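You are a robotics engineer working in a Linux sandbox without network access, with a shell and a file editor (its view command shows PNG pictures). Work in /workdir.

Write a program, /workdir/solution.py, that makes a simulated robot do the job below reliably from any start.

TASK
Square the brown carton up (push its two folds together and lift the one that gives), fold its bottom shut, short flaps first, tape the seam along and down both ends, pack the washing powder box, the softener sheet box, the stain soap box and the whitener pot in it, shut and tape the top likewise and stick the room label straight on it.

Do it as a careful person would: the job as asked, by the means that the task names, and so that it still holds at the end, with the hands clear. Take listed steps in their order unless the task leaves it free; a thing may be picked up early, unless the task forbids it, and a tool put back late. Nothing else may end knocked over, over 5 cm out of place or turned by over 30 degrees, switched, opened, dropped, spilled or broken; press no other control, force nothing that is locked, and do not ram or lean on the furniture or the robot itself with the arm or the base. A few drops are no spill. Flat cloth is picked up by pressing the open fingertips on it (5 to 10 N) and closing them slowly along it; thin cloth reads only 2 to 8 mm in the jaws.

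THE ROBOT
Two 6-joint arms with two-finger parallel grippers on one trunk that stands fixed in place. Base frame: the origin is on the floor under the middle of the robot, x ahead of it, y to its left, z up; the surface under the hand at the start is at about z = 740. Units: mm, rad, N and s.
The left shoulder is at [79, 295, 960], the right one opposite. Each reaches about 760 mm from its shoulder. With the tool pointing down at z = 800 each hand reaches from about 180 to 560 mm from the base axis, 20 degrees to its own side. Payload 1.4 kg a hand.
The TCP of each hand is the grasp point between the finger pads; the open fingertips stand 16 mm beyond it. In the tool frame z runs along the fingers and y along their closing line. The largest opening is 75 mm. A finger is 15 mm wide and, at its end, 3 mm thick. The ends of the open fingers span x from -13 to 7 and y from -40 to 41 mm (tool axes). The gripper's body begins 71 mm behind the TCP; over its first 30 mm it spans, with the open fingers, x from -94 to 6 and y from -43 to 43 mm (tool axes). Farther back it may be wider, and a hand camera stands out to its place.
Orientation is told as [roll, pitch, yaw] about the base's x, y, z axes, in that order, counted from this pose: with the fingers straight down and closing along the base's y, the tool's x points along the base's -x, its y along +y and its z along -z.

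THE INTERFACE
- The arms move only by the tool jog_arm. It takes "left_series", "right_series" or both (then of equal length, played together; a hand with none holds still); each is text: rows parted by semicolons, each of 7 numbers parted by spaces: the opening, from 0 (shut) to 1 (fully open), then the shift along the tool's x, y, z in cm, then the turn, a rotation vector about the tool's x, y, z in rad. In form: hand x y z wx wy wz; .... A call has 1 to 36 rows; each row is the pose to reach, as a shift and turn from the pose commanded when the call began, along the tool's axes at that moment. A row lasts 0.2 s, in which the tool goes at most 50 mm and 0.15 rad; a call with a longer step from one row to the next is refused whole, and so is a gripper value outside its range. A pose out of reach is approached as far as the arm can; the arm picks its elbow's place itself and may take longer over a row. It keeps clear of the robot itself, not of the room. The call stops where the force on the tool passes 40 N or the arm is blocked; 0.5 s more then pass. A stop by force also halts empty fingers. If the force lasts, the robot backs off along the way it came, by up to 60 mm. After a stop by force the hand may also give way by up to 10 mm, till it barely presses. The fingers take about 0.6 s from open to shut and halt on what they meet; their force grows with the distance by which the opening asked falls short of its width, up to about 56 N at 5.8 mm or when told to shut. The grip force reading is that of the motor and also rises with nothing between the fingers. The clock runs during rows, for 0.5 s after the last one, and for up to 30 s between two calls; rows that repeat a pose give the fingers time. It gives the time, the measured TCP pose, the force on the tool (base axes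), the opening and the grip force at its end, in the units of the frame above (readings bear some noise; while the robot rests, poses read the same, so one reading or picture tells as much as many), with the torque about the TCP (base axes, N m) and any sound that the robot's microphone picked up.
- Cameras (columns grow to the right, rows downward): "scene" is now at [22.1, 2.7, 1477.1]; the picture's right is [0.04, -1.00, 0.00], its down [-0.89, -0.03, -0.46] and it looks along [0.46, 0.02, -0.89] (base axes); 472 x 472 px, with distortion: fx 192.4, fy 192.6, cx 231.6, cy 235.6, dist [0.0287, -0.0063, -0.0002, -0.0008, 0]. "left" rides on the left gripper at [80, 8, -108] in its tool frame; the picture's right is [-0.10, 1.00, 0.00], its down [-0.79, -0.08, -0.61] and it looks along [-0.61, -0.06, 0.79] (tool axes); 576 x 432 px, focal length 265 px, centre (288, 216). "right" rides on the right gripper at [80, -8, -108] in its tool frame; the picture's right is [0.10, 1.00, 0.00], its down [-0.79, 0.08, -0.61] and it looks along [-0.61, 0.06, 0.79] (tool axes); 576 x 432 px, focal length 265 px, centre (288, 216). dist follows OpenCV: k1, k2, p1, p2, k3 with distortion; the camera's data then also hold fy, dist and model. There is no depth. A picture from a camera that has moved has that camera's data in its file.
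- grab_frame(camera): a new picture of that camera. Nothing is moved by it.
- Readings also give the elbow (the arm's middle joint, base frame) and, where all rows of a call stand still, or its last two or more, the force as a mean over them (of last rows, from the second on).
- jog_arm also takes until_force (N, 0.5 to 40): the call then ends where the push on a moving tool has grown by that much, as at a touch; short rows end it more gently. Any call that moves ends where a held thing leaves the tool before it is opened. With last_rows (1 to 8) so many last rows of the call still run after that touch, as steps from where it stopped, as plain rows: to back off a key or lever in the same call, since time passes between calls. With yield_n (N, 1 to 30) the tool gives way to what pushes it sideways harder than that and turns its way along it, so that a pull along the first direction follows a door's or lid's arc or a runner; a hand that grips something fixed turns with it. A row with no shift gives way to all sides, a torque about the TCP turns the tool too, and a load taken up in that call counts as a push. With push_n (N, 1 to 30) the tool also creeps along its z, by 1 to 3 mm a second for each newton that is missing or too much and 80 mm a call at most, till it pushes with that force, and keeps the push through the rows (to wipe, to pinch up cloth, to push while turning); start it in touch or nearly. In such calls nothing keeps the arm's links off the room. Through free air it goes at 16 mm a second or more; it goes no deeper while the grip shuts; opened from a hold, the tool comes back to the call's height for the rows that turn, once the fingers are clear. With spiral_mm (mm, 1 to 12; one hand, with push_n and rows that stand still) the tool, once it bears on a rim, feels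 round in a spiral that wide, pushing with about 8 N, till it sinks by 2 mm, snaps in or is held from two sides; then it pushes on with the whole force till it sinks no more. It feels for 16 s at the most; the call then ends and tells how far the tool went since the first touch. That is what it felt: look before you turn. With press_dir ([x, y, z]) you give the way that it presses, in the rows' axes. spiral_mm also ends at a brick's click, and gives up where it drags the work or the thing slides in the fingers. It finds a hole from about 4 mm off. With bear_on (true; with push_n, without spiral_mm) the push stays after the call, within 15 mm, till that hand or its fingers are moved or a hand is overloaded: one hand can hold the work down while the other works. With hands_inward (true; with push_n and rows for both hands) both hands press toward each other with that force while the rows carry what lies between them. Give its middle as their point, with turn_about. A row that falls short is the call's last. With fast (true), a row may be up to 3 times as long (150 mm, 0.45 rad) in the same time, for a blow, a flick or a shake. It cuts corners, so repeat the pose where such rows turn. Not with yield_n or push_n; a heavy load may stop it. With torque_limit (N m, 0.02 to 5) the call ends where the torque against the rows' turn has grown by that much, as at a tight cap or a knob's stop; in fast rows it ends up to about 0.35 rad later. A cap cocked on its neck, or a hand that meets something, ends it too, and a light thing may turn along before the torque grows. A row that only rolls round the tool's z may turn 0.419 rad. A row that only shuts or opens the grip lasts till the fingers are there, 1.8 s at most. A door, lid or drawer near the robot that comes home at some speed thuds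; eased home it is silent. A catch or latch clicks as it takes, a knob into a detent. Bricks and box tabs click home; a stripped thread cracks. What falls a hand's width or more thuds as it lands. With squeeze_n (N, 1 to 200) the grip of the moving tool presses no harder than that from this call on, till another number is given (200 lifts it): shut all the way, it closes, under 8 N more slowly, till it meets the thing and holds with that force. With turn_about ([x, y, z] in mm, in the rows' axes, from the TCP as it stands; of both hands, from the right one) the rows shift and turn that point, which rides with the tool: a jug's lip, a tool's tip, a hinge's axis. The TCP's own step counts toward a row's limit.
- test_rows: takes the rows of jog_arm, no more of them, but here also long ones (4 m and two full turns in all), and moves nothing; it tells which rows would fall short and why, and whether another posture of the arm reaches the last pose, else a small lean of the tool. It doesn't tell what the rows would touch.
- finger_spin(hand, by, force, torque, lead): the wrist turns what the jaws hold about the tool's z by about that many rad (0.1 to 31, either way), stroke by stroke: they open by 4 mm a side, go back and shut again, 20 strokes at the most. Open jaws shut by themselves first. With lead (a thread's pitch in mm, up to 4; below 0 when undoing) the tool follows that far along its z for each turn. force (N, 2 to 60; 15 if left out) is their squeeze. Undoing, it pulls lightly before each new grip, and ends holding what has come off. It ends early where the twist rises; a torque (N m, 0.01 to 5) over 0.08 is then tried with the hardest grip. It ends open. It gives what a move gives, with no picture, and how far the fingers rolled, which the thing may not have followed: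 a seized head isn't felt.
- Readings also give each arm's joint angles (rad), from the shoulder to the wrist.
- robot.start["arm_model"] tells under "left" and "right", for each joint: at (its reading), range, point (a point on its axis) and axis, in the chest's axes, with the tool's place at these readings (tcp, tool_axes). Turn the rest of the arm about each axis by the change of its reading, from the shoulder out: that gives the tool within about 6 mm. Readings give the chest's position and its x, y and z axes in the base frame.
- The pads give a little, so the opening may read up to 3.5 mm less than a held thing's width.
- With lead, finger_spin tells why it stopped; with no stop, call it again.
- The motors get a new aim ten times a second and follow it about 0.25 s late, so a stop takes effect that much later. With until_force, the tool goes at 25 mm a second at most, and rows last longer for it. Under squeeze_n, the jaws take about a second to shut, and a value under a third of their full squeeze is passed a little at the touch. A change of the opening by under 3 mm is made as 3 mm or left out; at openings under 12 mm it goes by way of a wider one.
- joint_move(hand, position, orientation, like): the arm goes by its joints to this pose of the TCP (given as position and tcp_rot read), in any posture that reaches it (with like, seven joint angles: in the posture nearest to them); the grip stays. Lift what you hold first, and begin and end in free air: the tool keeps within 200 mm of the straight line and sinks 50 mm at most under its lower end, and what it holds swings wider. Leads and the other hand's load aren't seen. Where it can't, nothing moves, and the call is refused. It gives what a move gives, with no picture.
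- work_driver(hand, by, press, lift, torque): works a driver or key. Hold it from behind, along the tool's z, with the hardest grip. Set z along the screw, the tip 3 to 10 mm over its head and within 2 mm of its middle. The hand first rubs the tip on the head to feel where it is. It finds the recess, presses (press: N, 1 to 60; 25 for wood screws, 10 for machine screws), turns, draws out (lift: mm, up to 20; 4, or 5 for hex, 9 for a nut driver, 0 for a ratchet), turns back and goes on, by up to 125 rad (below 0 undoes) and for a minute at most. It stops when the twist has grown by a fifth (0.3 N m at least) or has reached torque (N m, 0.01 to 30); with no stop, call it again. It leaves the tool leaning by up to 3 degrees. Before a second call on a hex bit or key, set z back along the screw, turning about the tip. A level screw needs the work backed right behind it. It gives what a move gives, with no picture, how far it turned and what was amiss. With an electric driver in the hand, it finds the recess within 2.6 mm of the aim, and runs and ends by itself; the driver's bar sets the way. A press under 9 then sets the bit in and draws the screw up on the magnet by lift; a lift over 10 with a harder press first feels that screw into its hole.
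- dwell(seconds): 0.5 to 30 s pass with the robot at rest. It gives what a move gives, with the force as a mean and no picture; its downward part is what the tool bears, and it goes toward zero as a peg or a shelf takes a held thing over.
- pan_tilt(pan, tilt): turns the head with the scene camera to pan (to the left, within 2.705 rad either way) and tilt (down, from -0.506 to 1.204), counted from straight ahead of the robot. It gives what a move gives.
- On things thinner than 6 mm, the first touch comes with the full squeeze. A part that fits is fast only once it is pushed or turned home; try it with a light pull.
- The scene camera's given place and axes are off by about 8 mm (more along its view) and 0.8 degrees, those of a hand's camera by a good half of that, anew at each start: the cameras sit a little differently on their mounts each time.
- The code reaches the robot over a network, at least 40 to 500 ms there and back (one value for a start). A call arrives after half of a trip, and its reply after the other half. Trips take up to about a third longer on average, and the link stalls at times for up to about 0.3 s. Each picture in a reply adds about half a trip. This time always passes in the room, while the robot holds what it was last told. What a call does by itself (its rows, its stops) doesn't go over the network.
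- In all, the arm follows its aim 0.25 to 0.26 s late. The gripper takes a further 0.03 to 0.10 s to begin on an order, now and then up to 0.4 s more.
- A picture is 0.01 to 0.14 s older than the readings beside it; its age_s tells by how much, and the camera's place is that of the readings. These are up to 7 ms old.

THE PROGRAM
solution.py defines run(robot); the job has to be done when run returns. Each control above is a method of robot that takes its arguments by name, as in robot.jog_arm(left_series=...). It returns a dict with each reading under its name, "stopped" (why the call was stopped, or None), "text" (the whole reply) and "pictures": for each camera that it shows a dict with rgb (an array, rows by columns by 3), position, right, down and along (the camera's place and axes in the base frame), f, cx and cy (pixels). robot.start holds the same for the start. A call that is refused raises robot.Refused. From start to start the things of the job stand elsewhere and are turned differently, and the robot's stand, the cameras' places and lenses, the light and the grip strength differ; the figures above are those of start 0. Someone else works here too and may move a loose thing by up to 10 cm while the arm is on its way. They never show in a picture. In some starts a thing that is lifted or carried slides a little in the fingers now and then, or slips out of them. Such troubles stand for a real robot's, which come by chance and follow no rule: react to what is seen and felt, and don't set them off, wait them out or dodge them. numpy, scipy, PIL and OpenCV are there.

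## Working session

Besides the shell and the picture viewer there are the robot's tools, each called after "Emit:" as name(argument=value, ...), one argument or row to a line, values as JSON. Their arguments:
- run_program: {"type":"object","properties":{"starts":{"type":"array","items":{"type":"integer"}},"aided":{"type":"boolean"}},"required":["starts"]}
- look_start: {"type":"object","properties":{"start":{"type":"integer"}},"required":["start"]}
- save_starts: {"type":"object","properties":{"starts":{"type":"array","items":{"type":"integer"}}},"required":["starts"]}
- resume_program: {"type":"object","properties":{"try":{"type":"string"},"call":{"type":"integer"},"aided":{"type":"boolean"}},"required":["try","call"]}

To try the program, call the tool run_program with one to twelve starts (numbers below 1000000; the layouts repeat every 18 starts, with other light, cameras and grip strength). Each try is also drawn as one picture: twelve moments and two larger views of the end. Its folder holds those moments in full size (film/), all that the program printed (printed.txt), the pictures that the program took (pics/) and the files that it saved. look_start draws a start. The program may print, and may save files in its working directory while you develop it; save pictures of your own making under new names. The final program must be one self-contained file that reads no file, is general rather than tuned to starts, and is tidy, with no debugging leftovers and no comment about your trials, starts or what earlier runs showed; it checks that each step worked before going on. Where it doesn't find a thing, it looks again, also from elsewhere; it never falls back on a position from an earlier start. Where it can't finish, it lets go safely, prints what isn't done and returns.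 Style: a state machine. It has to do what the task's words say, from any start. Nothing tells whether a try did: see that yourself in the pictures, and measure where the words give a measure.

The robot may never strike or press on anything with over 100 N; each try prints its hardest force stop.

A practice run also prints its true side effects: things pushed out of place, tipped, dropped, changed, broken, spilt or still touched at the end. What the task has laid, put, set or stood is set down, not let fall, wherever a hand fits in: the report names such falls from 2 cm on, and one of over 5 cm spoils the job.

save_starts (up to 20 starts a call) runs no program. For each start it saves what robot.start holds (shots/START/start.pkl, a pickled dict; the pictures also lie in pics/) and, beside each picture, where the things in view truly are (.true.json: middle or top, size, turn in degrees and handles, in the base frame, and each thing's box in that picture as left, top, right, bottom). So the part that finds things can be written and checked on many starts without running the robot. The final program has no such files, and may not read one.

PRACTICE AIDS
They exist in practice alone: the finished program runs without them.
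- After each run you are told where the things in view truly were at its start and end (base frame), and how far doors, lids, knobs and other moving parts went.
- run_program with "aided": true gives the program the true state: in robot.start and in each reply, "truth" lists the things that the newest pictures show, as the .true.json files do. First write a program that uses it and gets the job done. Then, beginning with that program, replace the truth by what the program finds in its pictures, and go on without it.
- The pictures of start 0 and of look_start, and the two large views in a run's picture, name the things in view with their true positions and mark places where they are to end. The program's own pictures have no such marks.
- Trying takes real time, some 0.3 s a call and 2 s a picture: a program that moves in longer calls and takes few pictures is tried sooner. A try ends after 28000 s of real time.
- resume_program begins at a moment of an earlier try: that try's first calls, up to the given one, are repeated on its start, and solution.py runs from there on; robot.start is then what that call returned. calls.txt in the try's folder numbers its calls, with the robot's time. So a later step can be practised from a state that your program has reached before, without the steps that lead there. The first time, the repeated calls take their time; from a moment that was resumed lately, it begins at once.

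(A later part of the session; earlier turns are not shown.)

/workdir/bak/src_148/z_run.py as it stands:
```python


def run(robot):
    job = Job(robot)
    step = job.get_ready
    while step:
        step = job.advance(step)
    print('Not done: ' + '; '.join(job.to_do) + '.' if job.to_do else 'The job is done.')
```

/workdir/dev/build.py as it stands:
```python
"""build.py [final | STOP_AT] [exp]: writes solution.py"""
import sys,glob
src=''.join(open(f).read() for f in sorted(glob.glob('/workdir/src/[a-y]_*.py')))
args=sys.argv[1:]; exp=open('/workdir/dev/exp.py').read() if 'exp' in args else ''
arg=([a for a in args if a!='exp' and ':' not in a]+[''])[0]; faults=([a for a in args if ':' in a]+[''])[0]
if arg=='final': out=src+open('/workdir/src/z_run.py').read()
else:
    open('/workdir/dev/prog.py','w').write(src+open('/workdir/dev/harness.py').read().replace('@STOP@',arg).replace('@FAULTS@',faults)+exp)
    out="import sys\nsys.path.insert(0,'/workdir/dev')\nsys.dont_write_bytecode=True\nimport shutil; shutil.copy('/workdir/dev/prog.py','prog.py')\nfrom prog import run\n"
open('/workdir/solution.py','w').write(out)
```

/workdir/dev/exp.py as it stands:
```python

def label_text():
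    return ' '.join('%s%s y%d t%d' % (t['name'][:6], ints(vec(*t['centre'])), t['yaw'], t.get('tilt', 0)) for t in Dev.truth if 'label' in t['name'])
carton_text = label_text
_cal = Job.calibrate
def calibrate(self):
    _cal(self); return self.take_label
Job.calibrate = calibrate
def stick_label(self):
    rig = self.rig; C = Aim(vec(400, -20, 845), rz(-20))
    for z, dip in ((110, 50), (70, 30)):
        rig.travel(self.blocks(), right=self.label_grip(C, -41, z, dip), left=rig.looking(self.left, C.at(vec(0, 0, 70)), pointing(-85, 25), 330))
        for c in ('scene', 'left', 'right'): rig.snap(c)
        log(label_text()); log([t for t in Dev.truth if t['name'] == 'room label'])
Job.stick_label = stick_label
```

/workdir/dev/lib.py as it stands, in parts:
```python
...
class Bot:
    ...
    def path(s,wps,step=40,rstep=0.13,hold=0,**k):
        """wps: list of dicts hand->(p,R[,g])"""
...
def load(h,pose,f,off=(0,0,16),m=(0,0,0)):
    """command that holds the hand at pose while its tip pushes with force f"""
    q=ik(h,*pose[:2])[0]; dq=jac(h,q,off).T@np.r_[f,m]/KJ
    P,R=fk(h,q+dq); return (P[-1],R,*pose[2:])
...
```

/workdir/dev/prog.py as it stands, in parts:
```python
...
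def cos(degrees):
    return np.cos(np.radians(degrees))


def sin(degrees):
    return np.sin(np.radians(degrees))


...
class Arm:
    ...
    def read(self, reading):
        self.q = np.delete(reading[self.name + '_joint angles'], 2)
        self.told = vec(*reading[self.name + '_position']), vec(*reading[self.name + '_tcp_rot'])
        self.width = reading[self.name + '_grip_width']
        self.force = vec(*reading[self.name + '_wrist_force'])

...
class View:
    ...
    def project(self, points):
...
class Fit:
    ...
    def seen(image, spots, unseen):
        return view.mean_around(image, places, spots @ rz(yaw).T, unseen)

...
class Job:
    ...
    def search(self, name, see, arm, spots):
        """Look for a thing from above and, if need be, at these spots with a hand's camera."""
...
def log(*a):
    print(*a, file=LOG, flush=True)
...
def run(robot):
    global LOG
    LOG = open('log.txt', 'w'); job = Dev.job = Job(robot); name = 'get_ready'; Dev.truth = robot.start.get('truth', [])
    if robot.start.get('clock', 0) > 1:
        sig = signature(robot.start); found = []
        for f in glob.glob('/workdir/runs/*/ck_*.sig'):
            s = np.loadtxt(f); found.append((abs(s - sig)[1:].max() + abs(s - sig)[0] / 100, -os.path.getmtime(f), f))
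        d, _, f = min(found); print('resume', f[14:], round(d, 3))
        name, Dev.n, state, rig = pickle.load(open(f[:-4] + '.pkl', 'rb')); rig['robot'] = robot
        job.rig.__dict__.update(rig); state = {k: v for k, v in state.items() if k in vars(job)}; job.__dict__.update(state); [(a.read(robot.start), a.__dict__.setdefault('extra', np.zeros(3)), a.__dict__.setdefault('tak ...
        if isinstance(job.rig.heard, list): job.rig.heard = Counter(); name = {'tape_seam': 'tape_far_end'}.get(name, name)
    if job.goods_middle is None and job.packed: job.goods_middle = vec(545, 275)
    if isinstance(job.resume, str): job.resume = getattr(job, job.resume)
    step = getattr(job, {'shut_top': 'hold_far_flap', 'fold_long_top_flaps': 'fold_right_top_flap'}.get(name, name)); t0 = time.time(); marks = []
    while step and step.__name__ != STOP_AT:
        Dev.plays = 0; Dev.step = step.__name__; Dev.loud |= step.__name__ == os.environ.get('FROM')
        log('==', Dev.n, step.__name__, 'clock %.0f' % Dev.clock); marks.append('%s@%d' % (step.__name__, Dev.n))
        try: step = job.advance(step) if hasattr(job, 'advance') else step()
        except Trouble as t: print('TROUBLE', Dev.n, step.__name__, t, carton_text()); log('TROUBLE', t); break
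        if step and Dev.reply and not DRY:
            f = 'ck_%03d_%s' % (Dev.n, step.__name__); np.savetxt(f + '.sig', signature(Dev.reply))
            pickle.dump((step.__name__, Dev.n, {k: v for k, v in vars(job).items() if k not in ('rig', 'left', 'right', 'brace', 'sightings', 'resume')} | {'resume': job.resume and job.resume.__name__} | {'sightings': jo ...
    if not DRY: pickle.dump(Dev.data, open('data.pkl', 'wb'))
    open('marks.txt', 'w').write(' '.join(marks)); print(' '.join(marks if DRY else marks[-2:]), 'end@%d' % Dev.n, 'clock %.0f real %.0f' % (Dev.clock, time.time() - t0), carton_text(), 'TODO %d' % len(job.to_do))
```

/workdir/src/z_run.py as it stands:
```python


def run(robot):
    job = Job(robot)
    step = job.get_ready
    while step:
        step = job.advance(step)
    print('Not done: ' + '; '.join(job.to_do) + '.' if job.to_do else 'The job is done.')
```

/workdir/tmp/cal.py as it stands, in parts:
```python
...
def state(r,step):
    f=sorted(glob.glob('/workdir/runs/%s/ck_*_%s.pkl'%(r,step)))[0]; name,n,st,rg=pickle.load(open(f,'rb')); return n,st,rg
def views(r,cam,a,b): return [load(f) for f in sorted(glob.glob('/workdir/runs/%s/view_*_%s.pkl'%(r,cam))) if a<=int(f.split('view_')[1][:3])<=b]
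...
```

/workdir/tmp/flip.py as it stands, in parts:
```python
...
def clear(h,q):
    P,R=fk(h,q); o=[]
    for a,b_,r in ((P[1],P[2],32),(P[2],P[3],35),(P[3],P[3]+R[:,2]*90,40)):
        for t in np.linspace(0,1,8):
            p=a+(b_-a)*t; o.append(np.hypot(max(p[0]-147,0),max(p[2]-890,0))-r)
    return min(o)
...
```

Emit:
resume_program(
  try="148_start127",
  call=304,
  aided=true,
)

```text
start 127: the program ran to its end; ended at 595 s after 1 calls; force stops 0; side effects: kit carton is still touched; kit carton back is still touched; picture: runs/152_start127/film.png
truly, at the start (base frame, mm): washing powder box middle [496.0, 240.0, 760.0], turned -41.0 degrees; brown carton inside top [380.0, -67.0, 818.0], turned -83.0 degrees; softener sheet box middle [551.0, 305.0, 757.0], turned -41.0 degrees; stain soap box middle [577.0, 402.0, 757.0], turned -41.0 degrees; whitener pot middle [643.0, 346.0, 764.0], turned -41.0 degrees; room label middle [680.0, -435.0, 815.0], turned -94.0 degrees; brown carton front bottom flap middle [337.0, -72.0, 742.0], turned to 0.0 degrees (shut 90.0, open 0.0); brown carton left bottom flap middle [336.0, -37.0, 748.0], turned to 0.0 degrees (shut 90.0, open 0.0); brown carton back bottom flap middle [355.0, -221.0, 751.0], turned to 0.0 degrees (shut 90.0, open 0.0); brown carton left wall middle [418.0, -27.0, 748.0], turned to 2.0 degrees (shut 90.0, open 0.0); brown carton back wall middle [441.0, -210.0, 751.0], turned to 178.0 degrees (shut 90.0, open 0.0); brown carton left top flap middle [499.0, -16.0, 748.0], turned to 0.0 degrees (shut 90.0, open 0.0); brown carton front top flap middle [508.0, -50.0, 742.0], turned to 0.0 degrees (shut 90.0, open 0.0); brown carton back top flap middle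 [527.0, -199.0, 751.0], turned to 0.0 degrees (shut 90.0, open 0.0); goods tray middle [553.0, 307.0, 746.0], turned -41.0 degrees; red tape gun middle [457.0, -474.0, 769.0], turned 4.0 degrees
truly, at the end (base frame, mm): brown carton middle [356.0, 42.0, 901.0], turned 176.0 degrees; washing powder box middle [496.0, 240.0, 760.0], turned -41.0 degrees; brown carton inside top [371.0, -36.0, 937.0], turned 176.0 degrees; softener sheet box middle [551.0, 305.0, 757.0], turned -41.0 degrees; stain soap box middle [577.0, 402.0, 757.0], turned -41.0 degrees; whitener pot middle [643.0, 346.0, 764.0], turned -41.0 degrees; room label middle [680.0, -435.0, 815.0], turned -94.0 degrees; brown carton back wall middle [341.0, -111.0, 903.0], turned to 91.9 degrees (shut 90.0, open 0.0); brown carton back bottom flap middle [367.0, -75.0, 944.0], turned to 90.3 degrees (shut 90.0, open 0.0); brown carton front bottom flap middle [377.0, 2.0, 942.0], turned to 90.4 degrees (shut 90.0, open 0.0); brown carton right bottom flap middle [306.0, -33.0, 975.0], turned to 92.1 degrees (shut 90.0, open 0.0); brown carton right wall middle [252.0, -28.0, 957.0], turned to 88.1 degrees (shut 90.0, open 0.0); brown carton back top flap middle [298.0, -107.0, 828.0], turned to 1.2 degrees (shut 90.0, open 0.0); brown carton front top flap middle [314.0, 45.0, 826.0], turned to 0.1 degrees (shut 90.0, open 0.0); brown carton right top flap middle [212.0, -24.0, 885.0], turned to 1.1 degrees (shut 90.0, open 0.0); red tape gun middle [414.0, -469.0, 769.0], turned 48.0 degrees
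truly, parts that move: brown carton front bottom flap turns from 90 (shut) to 0 (open) degrees: 0 at the start, -14.4 to 90.4 on the way, 90.4 at the end; brown carton left bottom flap turns from 90 (shut) to 0 (open) degrees: 0 at the start, -18.8 to 150.2 on the way, 91.3 at the end; brown carton back bottom flap turns from 90 (shut) to 0 (open) degrees: 0 at the start, -0.4 to 90.4 on the way, 90.3 at the end; brown carton left wall turns from 90 (shut) to 0 (open) degrees: 2 at the start, 2 to 135 on the way, 88.1 at the end; brown carton back wall turns from 90 (shut) to 0 (open) degrees: 178 at the start, 45 to 178 on the way, 91.9 at the end; brown carton left top flap turns from 90 (shut) to 0 (open) degrees: 0 at the start, 0 to 0.3 on the way, 0.3 at the end; brown carton front top flap turns from 90 (shut) to 0 (open) degrees: 0 at the start, -1.3 to 3.5 on the way, 0.1 at the end; brown carton back top flap turns from 90 (shut) to 0 (open) degrees: 0 at the start, -0.4 to 3.4 on the way, 1.2 at the end
brown carton [356.0, 42.0, 901.0]
brown carton back wall [341.0, -111.0, 902.0]
brown carton right wall [252.0, -27.0, 957.0]
[319.2, 64.7, 961.3] [308.9, -117.4, 964.2]
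```

```bash
cd /workdir && python dev/build.py final
```

```text
(no output)
```

```bash
cd /workdir && python - <<'E'
import cv2,numpy as np,glob
d='runs/148_start135/'
calls=[int(l.split()[0]) for l in open(d+'calls.txt') if 'grab_frame' in l]
fs=sorted(glob.glob(d+'pics/*.png'),key=lambda s:int(s.split('/')[-1].split('_')[0]))[3:]
print(len(calls),len(fs))
a=[]
sel=[(c,f) for c,f in zip(calls,fs) if c>600]
print([(c,f.split('_')[-1][0]) for c,f in sel])
for c,f in sel:
    if 'scene' not in f: continue
    im=cv2.resize(cv2.imread(f)[180:320,175:315],(256,256),interpolation=cv2.INTER_CUBIC); cv2.putText(im,str(c),(4,16),0,.55,(0,0,255),2); a.append(im)
a=a[:20]
while len(a)%5: a.append(a[0]*0)
cv2.imwrite('tmp/o.png',np.vstack([np.hstack(a[i:i+5]) for i in range(0,len(a),5)]))
E
```

```text
126 126
[(601, 'r'), (640, 's'), (681, 's'), (682, 's'), (684, 'r'), (690, 'r'), (694, 'r'), (732, 's'), (775, 's'), (776, 's'), (778, 'r'), (784, 'r'), (788, 'r'), (842, 's'), (883, 's'), (884, 's'), (886, 'r'), (892, 'r'), (896, 'r'), (934, 's'), (975, 's'), (976, 's'), (978, 'r'), (984, 'r'), (988, 'r'), (1026, 's'), (1065, 's'), (1067, 'r'), (1079, 's'), (1083, 's'), (1084, 's'), (1087, 'r'), (1095, 'r'), (1119, 's'), (1140, 's')]
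```

View /workdir/tmp/o.png

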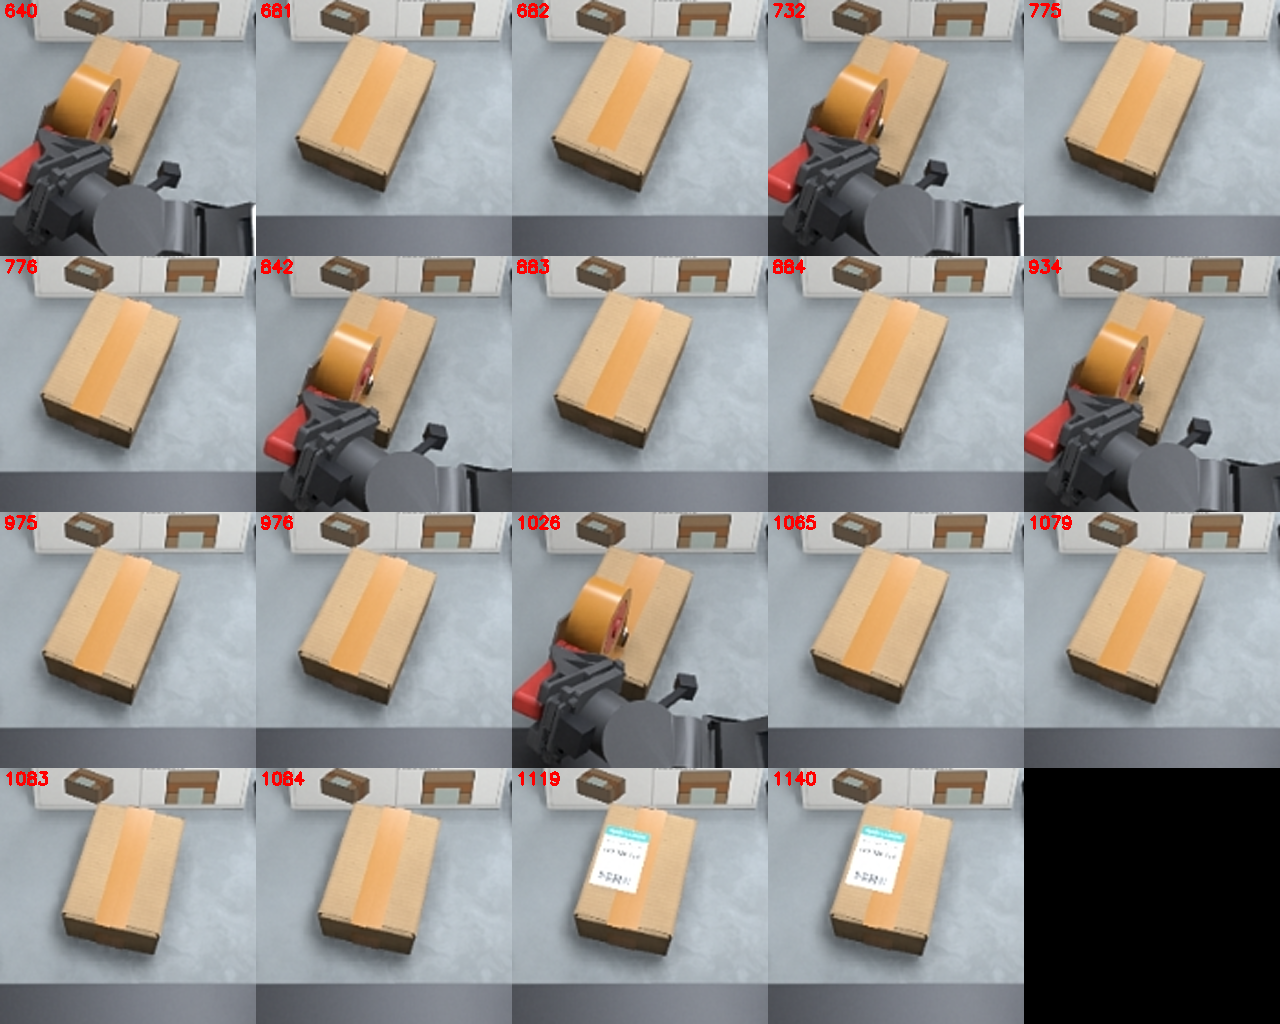

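```bash
cd /workdir && cat > tmp/ne.py <<'E'
import re,glob,sys
import numpy as np
for f in sorted(sum((glob.glob('/workdir/runs/%s_*/log.txt'%r) for r in sys.argv[1:]),[])):
    on=False; o=[]; h=''; seen=None
    for l in open(f):
        if l.startswith('   seen'): seen=np.array(list(map(float,re.search(r'\[(.*?)\]',l).group(1).split()))); sy=float(re.search(r'yaw (\S+)',l).group(1))
        if l.startswith('=='):
            if on: print(f.split('/')[3][:3],f.split('start')[1][:-8],'%d'%sy,' '.join(o))
            on='tape_near_end' in l; o=[]; h=''
        elif on:
            if l.startswith('  #'): h=''.join(w[0].upper() for w in re.findall('rip|snap',l))
            else:
                m=re.search(r'true\[(.*?)\]',l); c=re.search(r'mid\((.*?)\)',l); k=l.split()[1][0]
                if m and c and (k in 'prt' or h):
                    t=list(map(int,m.group(1).split(','))); c=np.array(list(map(int,c.group(1).split(','))))
                    d=c-seen; dy=-np.sin(np.radians(sy))*d[0]+np.cos(np.radians(sy))*d[1]
                    o.append('%s%d,%d%s'%(k,t[1]-dy,-t[2],h))
                h=''
E
python tmp/ne.py 146 151
```

```text
146 100 -4 p16,22 p16,21 r9,33 t11,43 t13,50 t12,50 t13,52 t13,52S t5,65 t13,-47
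146 100 -26 p6,30R p4,31 r0,41 t-1,44 t0,48R t1,50 t1,49 t0,50S t4,56 t3,-23
146 101 0 p4,30 p5,31R r-1,50R t2,56 t5,59 t5,62 t5,61 t6,60S t3,58 t4,-38
146 101 -21 p3,32R p2,34 r4,41 t6,46R t7,49 t8,52 t7,49 t6,49S t-2,61 t12,-47
146 102 -1 p13,35R p14,32 r8,47R t11,50 t14,56 t12,55 t14,55 t15,56S t13,56 t12,-42
146 102 -19 p11,30R p10,31 r4,44R t7,49 t10,53 t12,54 t8,50 t11,51S t5,62 t6,-40
146 107 -1 p17,31 p17,24 r14,28R r12,34 t12,39 t13,48R t15,48 t14,51 t9,57S t9,63 t12,-45
146 107 -25 p12,29R p10,30 r3,42 t5,45R t5,49 t6,50 t5,49 t6,49S t7,56 t9,-26
146 112 0 p13,24R p13,23 r6,35 r3,48R t6,50 t10,53 t11,53 t11,53 t12,53S t9,55 t10,-44
146 112 -22 p0,29R p3,30 r1,39 t1,45 t3,47R t3,49 t4,48 t2,48S t0,57 t7,-47
146 115 -1 p11,33R p8,27 r6,39 t9,44R t11,50 t12,53 t11,52 t10,59S t7,68 t12,-45
146 115 -27 p6,30R p7,31 r3,41 t5,44R t5,48 t6,53 t4,53 t2,52S t2,58 t4,-16
146 116 -1 p16,30R p14,21 r11,31 r8,37 t10,42R t15,46 t15,48 t15,47 t14,45S t10,60 t15,-55
146 116 -25 p9,29R p8,29 r1,44 t1,45R t5,48 t4,51 t3,50S t5,56 t12,-45
146 117 0 p7,35R p12,24 r7,32 r5,39 t9,45R t9,48 t10,51 t12,53 t7,56S t3,65 t8,-45
146 94 -2 p5,32 p6,27R r4,37 t6,41 t8,48R t10,51 t9,51 t8,52S t4,62 t4,-42
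146 94 -21 p-7,40R p-2,34 r0,42 t2,43 t3,49R t2,51 t1,50 t0,49S t-9,62 t-1,-41
146 97 -1 
146 97 -22 p8,31R p6,31 r2,42 t4,45R t3,47 t6,51 t4,49 t4,48S t0,58 t1,-37
146 98 -2 p18,21 p18,18 r10,34R r8,40 t8,42R t12,47 t15,48 t13,46 t15,46S t9,59 t14,-52
146 98 -23 h1,-8R p9,28R p8,30 r1,42 t1,45R t5,48 t5,49 t6,49 t6,48S t8,55 t16,-51
146 99 3 e2,-10R p12,36SR p13,26 r10,24 p7,34 p9,33 r9,26 r7,38 r6,44R t8,44 t12,50 t14,52 t7,55 t3,56S t10,51 t5,-42
151 120 -2 p14,32 p14,30R r9,39 r4,55R t5,57 t11,60 t11,58 t11,57S t12,57 t10,-48
151 120 -23 p12,30 p12,31 r12,46 t13,46 t14,48 t16,51 t16,51 t13,49S t10,60 t15,-26
151 127 -1 p8,33R p9,33 r0,55R t1,57 t4,58 t4,56 t4,56 t6,55S t3,57 t5,-46
151 127 -6 p-5,31R p-4,34 r-14,55RSR t-10,58 t-6,59 t0,48SR t-12,70 t-1,-49S
151 135 -1 p21,25 p19,24 r13,37 t14,46 t15,52 t16,52 t16,50 t14,53S t10,67 t16,-46
151 135 -17 p7,33R p8,30 r6,42 t9,47R t9,47 t11,47 t11,47 t10,46S t8,57 t14,-55
```

```bash
cd /workdir && cat > tmp/nearend.py <<'E'
import os,sys,pickle,glob,re; os.environ['DRY']='1'; sys.dont_write_bytecode=True; sys.path.insert(0,'/workdir/dev')
import prog; from prog import *
a=[]
for spec in sys.argv[1:]:
    run,step=spec.split(':'); d='/workdir/runs/%s/'%run
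    n=[int(x) for x in re.findall(step+r'@(\d+)',open(d+'marks.txt').read())][-1]
    f=min((f for f in glob.glob(d+'view_*_scene.pkl') if int(f.split('view_')[1][:-10])>n),key=lambda f:int(f.split('view_')[1][:-10]))
    v=pickle.load(open(f,'rb'))[0]; c=v.project(np.array([[390,-30,850.]]))[0]; r=int(v.focal[0]*.3)
    im=cv2.resize(cv2.getRectSubPix(v.rgb[...,::-1].copy(),(2*r,2*r),tuple(map(float,c))),(320,320),interpolation=cv2.INTER_CUBIC)
    im=(255*(im/255)**.6).astype(np.uint8); cv2.putText(im,spec,(4,16),0,.45,(0,0,255),1); a.append(im)
while len(a)%4: a.append(a[0]*0)
cv2.imwrite('/workdir/tmp/o.png',np.vstack([np.hstack(a[i:i+4]) for i in range(0,len(a),4)]))
E
python dev/build.py; python dev/build.py final; python tmp/nearend.py 146_start100:check_turn 151_start135:check_turn 146_start107:check_turn 146_start101:check_turn 151_start120:straighten_carton 151_start135:straighten_carton 151_start127:straighten_carton 146_start101:straighten_carton
```

```text
(no output)
```

View /workdir/tmp/o.png

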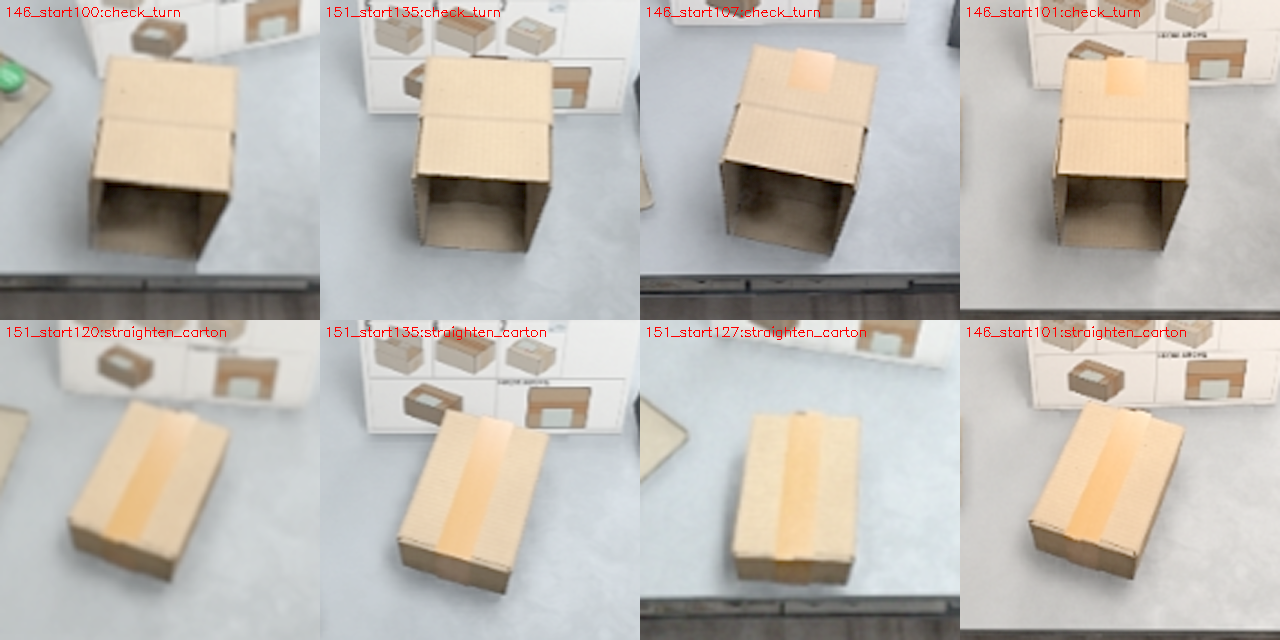

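```bash
cd /workdir && cat > tmp/ne2.py <<'E'
import re,glob,sys,collections
import numpy as np
D=collections.defaultdict(list)
for f in sorted(sum((glob.glob('/workdir/runs/%s_*/log.txt'%r) for r in sys.argv[1:]),[])):
    step=''; seen=None; k=collections.Counter()
    for l in open(f):
        if l.startswith('   seen'): seen=np.array(list(map(float,re.search(r'\[(.*?)\]',l).group(1).split()))); sy=float(re.search(r'yaw (\S+)',l).group(1)); corner=float(re.search(r'corner (\S+)',l).group(1))
        if l.startswith('=='): step=l.split()[2]; k.clear()
        m=re.search(r'true\[(.*?)\]',l); c=re.search(r'mid\((.*?)\)',l); g=re.search(r'G\[(.*?)\]',l)
        if step.startswith('tape') and m and c and seen is not None:
            t=list(map(int,m.group(1).split(','))); g=list(map(int,g.group(1).split(','))); c=np.array(list(map(int,c.group(1).split(','))))
            d=c-seen; dy=-np.sin(np.radians(sy))*d[0]+np.cos(np.radians(sy))*d[1]
            who=l.split()[1].split(':')[0]; k[who]+=1
            key=(seen[2]<800,step,who,k[who]) if not(step=='tape_seam' and who=='roll') else (seen[2]<800,step,who,int(g[0]//50*50+25))
            D[key].append((g[1],t[1]-g[1],dy,t[1]-dy,corner,g[2],t[2]))
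for key,v in D.items():
    v=np.array(v)
    if len(v)>3: print('top' if key[0] else 'bot',key[1][5:8],key[2][:6],key[3],len(v),'G %.0f±%.0f  t-G %.0f±%.0f  cart %.0f±%.0f  OFF %.0f±%.0f  c %.0f±%.0f z %.0f±%.0f %.0f±%.0f'%tuple(np.c_[v.mean(0),v.std(0)].ravel()))
E
python tmp/ne2.py 143 146 151
```

```text
bot far tape_f 1 27 G -3±1  t-G 2±10  cart -5±6  OFF 4±7  c 89±2 z 65±2 65±3
bot far hover 1 26 G -4±2  t-G 1±9  cart -9±8  OFF 6±6  c 89±2 z -54±7 -54±8
bot far press_ 1 26 G -0±1  t-G -0±9  cart -7±7  OFF 6±5  c 89±2 z -57±5 -57±6
bot far press_ 2 25 G 1±1  t-G -1±9  cart -7±7  OFF 7±6  c 88±1 z -58±4 -56±5
bot sea roll 25 54 G 1±1  t-G 1±7  cart -5±7  OFF 8±3  c 89±2 z 13±1 11±1
bot sea roll -25 60 G 1±3  t-G 1±6  cart -5±7  OFF 7±5  c 88±2 z 14±7 10±8
top far tape_f 1 23 G -5±3  t-G 1±12  cart -3±7  OFF -0±8  c 90±0 z 53±31 51±30
top far hover 1 23 G -4±1  t-G -2±12  cart -3±7  OFF -3±6  c 90±0 z -44±2 -45±3
top far hover 2 23 G -0±2  t-G -1±11  cart -3±7  OFF 2±6  c 90±0 z -46±4 -46±5
top far press_ 1 23 G 0±1  t-G -1±10  cart -3±7  OFF 2±5  c 90±0 z -51±4 -52±4
top far press_ 2 23 G 2±1  t-G -3±10  cart -3±7  OFF 2±5  c 90±0 z -51±3 -51±4
top far roll 1 23 G 5±2  t-G -3±10  cart -3±7  OFF 6±5  c 90±0 z -37±4 -38±4
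top far roll 2 23 G 3±1  t-G -3±10  cart -3±7  OFF 4±4  c 90±0 z -27±3 -28±4
top far roll 3 23 G 2±1  t-G -3±11  cart -4±7  OFF 2±6  c 90±0 z -17±3 -18±4
top far roll 4 14 G -0±1  t-G -7±10  cart -7±7  OFF -1±4  c 90±0 z -14±1 -16±2
top far ease 1 23 G 0±3  t-G -1±11  cart -4±7  OFF 2±7  c 90±0 z -16±2 -18±4
top sea hover 1 23 G -3±2  t-G -2±11  cart -4±7  OFF -1±5  c 90±0 z -11±3 -14±5
top sea hover 2 23 G 0±1  t-G -2±11  cart -4±7  OFF 3±6  c 90±0 z 15±3 12±3
top sea hover 3 23 G -1±2  t-G -1±10  cart -4±7  OFF 2±4  c 90±0 z 19±2 16±3
top sea hover 4 22 G -2±2  t-G -2±10  cart -4±7  OFF -1±5  c 90±0 z 24±4 21±4
top sea hover 5 19 G -1±1  t-G -2±10  cart -4±7  OFF 1±4  c 90±0 z 23±2 19±3
top sea press_ 1 23 G -4±2  t-G -1±11  cart -4±7  OFF -2±4  c 90±0 z 10±2 8±0
top sea press_ 2 23 G -3±2  t-G -0±10  cart -4±7  OFF 1±3  c 90±0 z 8±2 8±0
top sea roll 75 66 G 5±3  t-G -1±9  cart -4±7  OFF 8±4  c 90±0 z 12±1 8±0
top sea roll 25 47 G 2±1  t-G -1±8  cart -4±7  OFF 5±4  c 90±0 z 13±1 8±0
top sea roll -25 90 G 1±2  t-G -1±8  cart -4±7  OFF 4±4  c 90±0 z 16±2 7±0
top sea roll -75 134 G -2±1  t-G -2±8  cart -2±7  OFF -1±4  c 90±0 z 14±2 7±1
top nea ease 1 23 G -2±3  t-G -1±7  cart -2±7  OFF -1±6  c 90±0 z 15±2 12±3
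top nea hover 1 23 G -2±3  t-G -1±7  cart -2±7  OFF -0±4  c 90±0 z 9±2 5±3
top nea hover 2 23 G -2±1  t-G -1±7  cart -2±7  OFF -1±4  c 90±0 z 6±2 3±3
top nea hover 3 23 G -4±3  t-G -1±7  cart -2±7  OFF -3±7  c 90±0 z -29±3 -32±5
top nea press_ 1 23 G 3±3  t-G -0±7  cart -2±7  OFF 5±6  c 90±0 z -29±3 -31±2
top nea press_ 2 23 G 2±2  t-G 1±8  cart -2±7  OFF 5±5  c 90±0 z -30±1 -31±2
top nea roll 1 23 G -3±2  t-G 1±8  cart -2±7  OFF 1±6  c 90±0 z -41±3 -44±4
top nea tape_n 1 23 G 0±1  t-G 0±8  cart -2±7  OFF 3±6  c 90±0 z -45±2 -46±3
top nea tape_n 2 23 G 2±1  t-G -0±8  cart -2±7  OFF 4±5  c 90±0 z -48±1 -49±3
top nea tape_n 3 23 G 3±1  t-G 0±8  cart -2±7  OFF 5±5  c 90±0 z -49±2 -51±3
top nea tape_n 4 23 G 2±2  t-G -0±8  cart -2±7  OFF 4±6  c 90±0 z -44±21 -46±21
top nea tape_n 5 22 G 2±2  t-G -1±8  cart -2±7  OFF 4±5  c 90±0 z -43±21 -45±21
top nea tape_n 6 21 G 3±4  t-G -3±7  cart -3±7  OFF 2±6  c 90±0 z -45±26 -50±27
top nea tape_n 7 19 G 8±4  t-G -2±7  cart -2±7  OFF 8±6  c 90±0 z 45±12 40±12
bot far tape_f 2 15 G -6±2  t-G 3±10  cart -7±7  OFF 4±5  c 88±1 z -26±3 -26±6
bot far hover 2 23 G -0±2  t-G 0±10  cart -9±9  OFF 9±6  c 88±1 z -58±6 -59±8
bot far hover 3 16 G 1±1  t-G 1±9  cart -8±7  OFF 10±6  c 89±2 z -52±8 -52±8
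bot far hover 4 10 G 0±2  t-G 2±10  cart -7±8  OFF 10±6  c 88±1 z -55±9 -56±9
bot far roll 1 15 G 3±1  t-G 1±8  cart -6±7  OFF 10±5  c 88±1 z -39±5 -38±5
bot far roll 2 15 G 3±1  t-G -1±8  cart -6±7  OFF 8±5  c 88±1 z -31±3 -31±4
bot far roll 3 15 G 2±1  t-G -1±10  cart -5±7  OFF 7±7  c 88±1 z -21±7 -21±7
bot far ease 1 15 G -1±2  t-G 1±9  cart -6±7  OFF 6±6  c 88±1 z -15±6 -16±6
bot sea hover 1 16 G -1±2  t-G 1±9  cart -6±7  OFF 6±4  c 88±1 z -4±8 -5±7
bot sea hover 2 16 G 1±2  t-G 2±8  cart -6±7  OFF 9±5  c 88±1 z 19±9 18±9
bot sea hover 3 16 G -0±3  t-G 1±9  cart -6±7  OFF 6±6  c 88±1 z 17±4 16±4
bot sea hover 4 15 G -1±2  t-G 1±10  cart -6±7  OFF 6±4  c 88±1 z 23±4 22±6
bot sea hover 5 12 G -1±1  t-G 1±9  cart -6±7  OFF 6±4  c 88±1 z 15±4 15±5
bot sea press_ 1 16 G 0±3  t-G 2±8  cart -5±7  OFF 8±6  c 88±1 z 11±2 10±0
bot sea press_ 2 16 G -0±3  t-G 2±8  cart -5±7  OFF 8±5  c 88±1 z 9±2 10±0
bot sea roll 75 54 G 1±3  t-G 1±8  cart -5±7  OFF 7±5  c 88±1 z 12±5 10±5
bot sea roll -75 101 G -0±1  t-G -0±5  cart -7±7  OFF 6±4  c 88±2 z 14±2 10±1
bot nea ease 1 24 G 1±3  t-G -1±7  cart -7±6  OFF 7±4  c 89±2 z 12±10 8±11
bot nea hover 1 23 G 6±3  t-G -0±6  cart -8±6  OFF 13±4  c 89±2 z 14±13 11±14
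bot nea hover 2 23 G -4±2  t-G -0±6  cart -8±6  OFF 3±4  c 89±2 z 3±10 1±12
bot nea hover 3 23 G -8±3  t-G -1±5  cart -8±6  OFF -2±5  c 89±2 z -36±3 -40±7
bot nea hover 4 22 G -2±2  t-G -2±5  cart -8±7  OFF 4±4  c 89±2 z -34±4 -37±8
bot nea hover 5 12 G 1±2  t-G -0±6  cart -5±7  OFF 6±4  c 89±2 z -29±2 -34±5
bot nea press_ 1 24 G 3±3  t-G 0±6  cart -7±6  OFF 11±5  c 89±2 z -29±5 -31±5
bot nea press_ 2 24 G 3±3  t-G 1±6  cart -8±6  OFF 11±5  c 89±2 z -26±3 -28±6
bot nea roll 1 24 G -2±2  t-G 1±6  cart -8±6  OFF 7±5  c 89±2 z -35±6 -38±7
bot nea tape_n 1 24 G 0±2  t-G 0±6  cart -8±6  OFF 8±4  c 89±2 z -45±3 -47±5
bot nea tape_n 2 24 G 3±1  t-G -0±6  cart -8±6  OFF 10±4  c 89±2 z -50±2 -52±4
bot nea tape_n 3 24 G 4±1  t-G -0±6  cart -7±6  OFF 11±4  c 89±2 z -50±2 -54±4
bot nea tape_n 4 24 G 4±2  t-G -1±6  cart -7±6  OFF 10±4  c 89±2 z -50±2 -54±4
bot nea tape_n 5 24 G 4±2  t-G -2±6  cart -7±6  OFF 9±4  c 89±2 z -51±3 -55±4
bot nea tape_n 6 24 G 3±2  t-G -3±6  cart -7±6  OFF 7±4  c 89±2 z -46±30 -51±30
bot nea tape_n 7 22 G 6±2  t-G -3±5  cart -7±6  OFF 10±4  c 89±1 z 49±2 45±4
top far tape_f 2 20 G -11±2  t-G -1±13  cart -3±7  OFF -9±8  c 90±0 z -29±2 -31±3
top far hover 3 8 G -0±1  t-G 8±8  cart 1±5  OFF 6±4  c 90±0 z -48±4 -48±6
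top far hover 4 5 G 0±1  t-G 6±7  cart 2±5  OFF 3±3  c 90±0 z -48±3 -49±5
top nea hover 4 12 G 4±2  t-G 1±6  cart 1±5  OFF 3±5  c 90±0 z -24±2 -28±2
top nea hover 5 5 G 2±1  t-G -2±3  cart 0±4  OFF -1±4  c 90±0 z -27±1 -31±2
bot nea roll 2 10 G -3±3  t-G -1±4  cart -10±6  OFF 6±5  c 89±2 z -39±7 -41±8
bot far roll 4 10 G 1±1  t-G -2±10  cart -6±8  OFF 6±4  c 88±1 z -18±14 -17±13
```

```bash
cd /workdir && cat > tmp/ne3.py <<'E'
import re,glob,sys,collections
import numpy as np
def tapings(runs):
  for f in sorted(sum((glob.glob('/workdir/runs/%s_*/log.txt'%r) for r in runs),[])):
    step=''; seen=None; rows=[]; h=''
    for l in open(f):
        if l.startswith('   seen'): seen=np.array(list(map(float,re.search(r'\[(.*?)\]',l).group(1).split()))); sy=float(re.search(r'yaw (\S+)',l).group(1))
        if l.startswith('=='):
            step=l.split()[2]
            if not step.startswith('tape') and rows: yield f.split('/')[3].replace('start',''),top,rows; rows=[]
        if l.startswith('  #'): h=''.join(w[0].upper() for w in re.findall('rip|snap',l)); continue
        m=re.search(r'true\[(.*?)\]',l); c=re.search(r'mid\((.*?)\)',l); g=re.search(r'G\[(.*?)\]',l)
        if c: cc=np.array(list(map(int,c.group(1).split(','))))
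        if step.startswith('tape') and g and seen is not None:
            g=np.array(list(map(int,g.group(1).split(',')))); t=np.array(list(map(float,m.group(1).split(',')))) if m else g*np.nan
            d=cc-seen; s,c_=np.sin(np.radians(sy)),np.cos(np.radians(sy)); t-=(c_*d[0]+s*d[1],-s*d[0]+c_*d[1],0); top=seen[2]<800
            rows.append((step[5:8],l.split()[1][0],g,t,h))
        h=''
if __name__=='__main__':
  for name,top,rows in tapings(sys.argv[2:]):
    if sys.argv[1]=='far': o=' '.join('%s%.0f,%d%s'%(k,t[1],-g[2],h) for s,k,g,t,h in rows if s=='far' and (k in 'pr' or h))
    if sys.argv[1]=='sea': o=' '.join('%d%s'%(g[0],h.replace('R','')) for s,k,g,t,h in rows if s=='sea' and h)+' y%.0f..%.0f'%tuple(np.nanpercentile([t[1] for s,k,g,t,h in rows if s=='sea' and k=='r']+[0],(0,100)))
    if sys.argv[1]=='nea': o=' '.join('%s%d/%.0f%s'%(k,-g[2],-t[2],h) for s,k,g,t,h in rows if s=='nea' and h)+' y%.0f..%.0f'%tuple(np.nanpercentile([t[1] for s,k,g,t,h in rows[:-2] if s=='nea' and k in 'prt'] or [0],(0,100)))
    print(name,'T' if top else 'B',o)
E
python tmp/ne3.py far 146 151; python tmp/ne3.py sea 146 151 | head -14; python tmp/ne3.py nea 143 146 151 | tr '\n' '|'
```

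```text
146_100 B p2,59 p2,57 r10,43R r8,32 r4,23 r1,13R
146_100 T p-9,54R p-8,53 r-0,37SR r-2,28 r-7,19R r-8,15
146_101 B p2,64 p3,62 r2,33R r2,30 r5,15
146_101 T p8,53R p9,51 r14,37SR r11,29 r10,18R r6,15
146_102 B p12,60 p15,58 r12,47R r11,31R r10,28 r9,12R
146_102 T p8,43R p8,45 r9,31R r10,21 r8,13R
146_107 B p1,54 p-1,56 r9,43R r7,34 r2,21R r1,15
146_107 T p-5,54R p-3,53SR r-2,37R r-1,26 r-6,18R r-5,16
146_112 B p5,58 p3,58 r5,44R r2,34R r2,26 r5,14R
146_112 T p2,51R p0,50 r5,35R r3,27 r1,17R r-2,15
146_115 B p1,63 p2,62 r-0,35R r-1,27 r-0,25 r-1,8R e1,2R
146_115 T p-0,51 p1,53R r1,43R r-0,31 r-1,21R r-2,14
146_116 B p14,64 p13,59 r18,31R r17,25 r14,17R r11,7
146_116 T p-3,54R p-3,54 r4,38R r1,30 r-1,20R r-2,15
146_117 B p-2,54R p6,55 r5,39R r6,36 r2,17R r-1,14
146_94 B p6,59 p5,58 r6,29R r5,27 r1,14R
146_94 T p2,44R p2,46 r7,31R r3,23R r1,13
146_97 B p5,59 p4,59 r9,31R r8,28 r6,13R
146_97 T p-1,50R p-1,50 r4,35R r2,26 r-0,18R r-0,15
146_98 B p-4,66 p3,62 r9,35R r7,31 r3,16R
146_98 T p1,54RSR p3,54 r10,38SR r6,30 r2,22R r1,13
146_99 B p7,51 p6,52R r4,44R r4,27 r5,20R r5,15
151_120 B p9,53 p9,61R r7,45 r5,33R r4,19R r4,12
151_120 T p13,49 p12,53R r12,50 r15,30R r20,12R
151_127 B p13,49 p13,62R r11,46 r8,32R r7,20R r7,16
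151_127 T h-0,46R p5,51R p4,47 r1,35R r1,23R r-0,13 e6,17R
151_135 B p21,51 p22,67 r22,45 r20,34 p33,66 p32,79 r31,43 p10,77 p10,84 r11,59 r6,51R r7,34 r12,19R r10,17
151_135 T p5,49R p5,52 r4,44R r3,30 r7,15R
146_100 B 97 97 70 54 21 -11 -36 -55 -73 -86 y0..11
146_100 T 99 77 51 30 -12 -52 -63 -84 y-6..6
146_101 B 126 75 51 21 -16 -43 -57 -73 -95 y0..5
146_101 T 96 85 55 34 14 -7 -29 -49 -61 -78 -96 y0..15
146_102 B 85 70 52 22 -10 -35 -57 -78 -95 y0..13
146_102 T 94 86 54 18 -6 -29 -46 -62 -85 y0..15
146_107 B 88 93 89 75 52 21 -14 -36 -61 -76 -86 y0..15
146_107 T 100 90 50 30 9 -9 -43 -63 -81 -97 y-2..5
146_112 B 93 95 74 53 26 10 -12 -33 -56 -75 -87 y0..9
146_112 T 97 86 52 33 13 -9 -30 -39 -62 -79 -95 y-4..11
146_115 B 92 74 52 20 6 -12 -34 -59 -76 -87 y0..6
146_115 T 96 81 59 37 15 -5 -28 -47 -60 -83 -97 y-0..11
146_116 B 94 86 64 50 19 -14 -36 -61 -71 -84 y0..29
146_116 T 94 82 54 32 11 -8 -32 -39 -61 -78 y-2..9
143_72 B p33/31R r22/23R r46/45R t52/54S y2..13|143_72 T h24/26R p27/28R t47/47R t47/48S y7..12|143_73 B p26/33R r43/48R t48/55S y-4..5|143_73 T p30/33R r48/53R t50/56SR t-52/-49S y-9..-0|143_74 B p38/37R r31/30R r47/48R t48/51S y-3..11|143_74 T h30/30R p31/31R t46/46R t44/45S y-6..3|143_75 B p34/41SR r35/42R e33/42R p37/42R t52/58S y2..11|143_75 T p28/30R r43/48R t46/50S y-4..2|143_77 B p25/31R r36/42R t54/59S y8..13|143_77 T p26/30R r42/46R t46/50S y-1..5|143_78 B p26/26R t46/46R t55/58S y1..10|143_78 T h-9/-7R p26/28R t45/46R t49/51S y-3..6|143_82 B t49/48S y8..14|143_85 B p29/36SR r34/41R t53/59S y1..8|143_85 T p29/31R r43/45R t46/47S y1..7|143_86 B p27/31R r43/46R t50/56S y-2..6|143_86 T p29/32R t48/50R t48/49S y1..4|143_87 B t57/61S y8..15|143_87 T p30/30R t47/48R t48/49S y7..12|143_88 B p31/35R t42/43R t53/58S y8..16|143_88 T p27/28R t44/45R t49/50S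 y-3..3|143_89 B  y0..0|146_100 B t51/52S y10..17|146_100 T p30/30R t47/48R t47/50S y-1..7|146_101 B p25/31R r43/50R t51/60S y-2..6|146_101 T p29/32R t43/46R t46/49S y2..8|146_102 B p29/35R r41/47R t50/56S y8..15|146_102 T p27/30R r41/44R t45/51S y5..13|146_107 B r29/28R t49/48R t56/57S y10..18|146_107 T p27/29R t45/45R t48/49S y4..13|146_112 B p22/24R r46/48R t49/53S y3..13|146_112 T p28/29R t48/47R t47/48S y1..5|146_115 B p30/33R t42/44R t54/59S y6..12|146_115 T p28/30R t45/44R t50/52S y3..8|146_116 B p33/30R t44/42R t49/45S y9..17|146_116 T p28/29R t44/45R t50/50S y1..9|146_117 B p34/35R t45/45R t53/56S y5..12|146_94 B p27/27R t48/48R t49/52S y5..11|146_94 T p38/40R t47/49R t48/49S y-7..4|146_97 B p23/24R t46/47R t51/53S y8..13|146_97 T p30/31R t45/45R t47/48S y3..9|146_98 B r34/34R t47/42R t47/46S y8..18|146_98 T h-9/-8R p28/28R t45/45R t47/48S y1..9|146_99 B e-12/-10R p35/36SR r42/44R t51/56S y4..15|151_120 B p24/30R r47/55R t50/57S y4..14|151_120 T t47/49S y13..17|151_127 B p27/33R r48/55R t49/55S y-0..10|151_127 T p25/31R r49/55RSR t43/48SR t-53/-49S y-15..-1|151_135 B t51/53S y14..22|151_135 T p31/33R t46/47R t45/46S y6..12|
```

```bash
cd /workdir && python tmp/ne3.py sea '13?' '14?' 151 | awk '{n++} /S/{print} END{print n}'; python tmp/ne3.py sea 143 146 151 | grep "143_75 B\|143_85 B\|146_99 B\|143_74 B\|146_94 T\|143_88 B\|146_102 B\|146_117 B"; python tmp/nearend.py 143_start75:check_turn 143_start85:check_turn 146_start99:check_turn 143_start74:check_turn 143_start75:tip_over 143_start85:tip_over 146_start99:tip_over 143_start74:tip_over
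```

```text
143_89 B 32S y-16..0
89
143_74 B 100 73 49 22 -14 -36 -61 -74 -86 y0..10
143_75 B 93 95 73 51 23 -13 -35 -58 -80 -99 y0..15
143_85 B 98 75 53 25 5 -13 -33 -43 -56 -78 -97 y0..8
143_88 B 96 70 53 25 14 -9 -33 -56 -77 -98 y0..13
146_102 B 85 70 52 22 -10 -35 -57 -78 -95 y0..13
146_117 B 94 96 69 53 25 -13 -34 -57 -73 -96 y0..8
146_94 T 96 88 52 36 12 -9 -30 -38 -63 -79 -96 y-5..11
146_99 B 79 68 51 21 -14 -33 -59 -76 -96 y0..11
```

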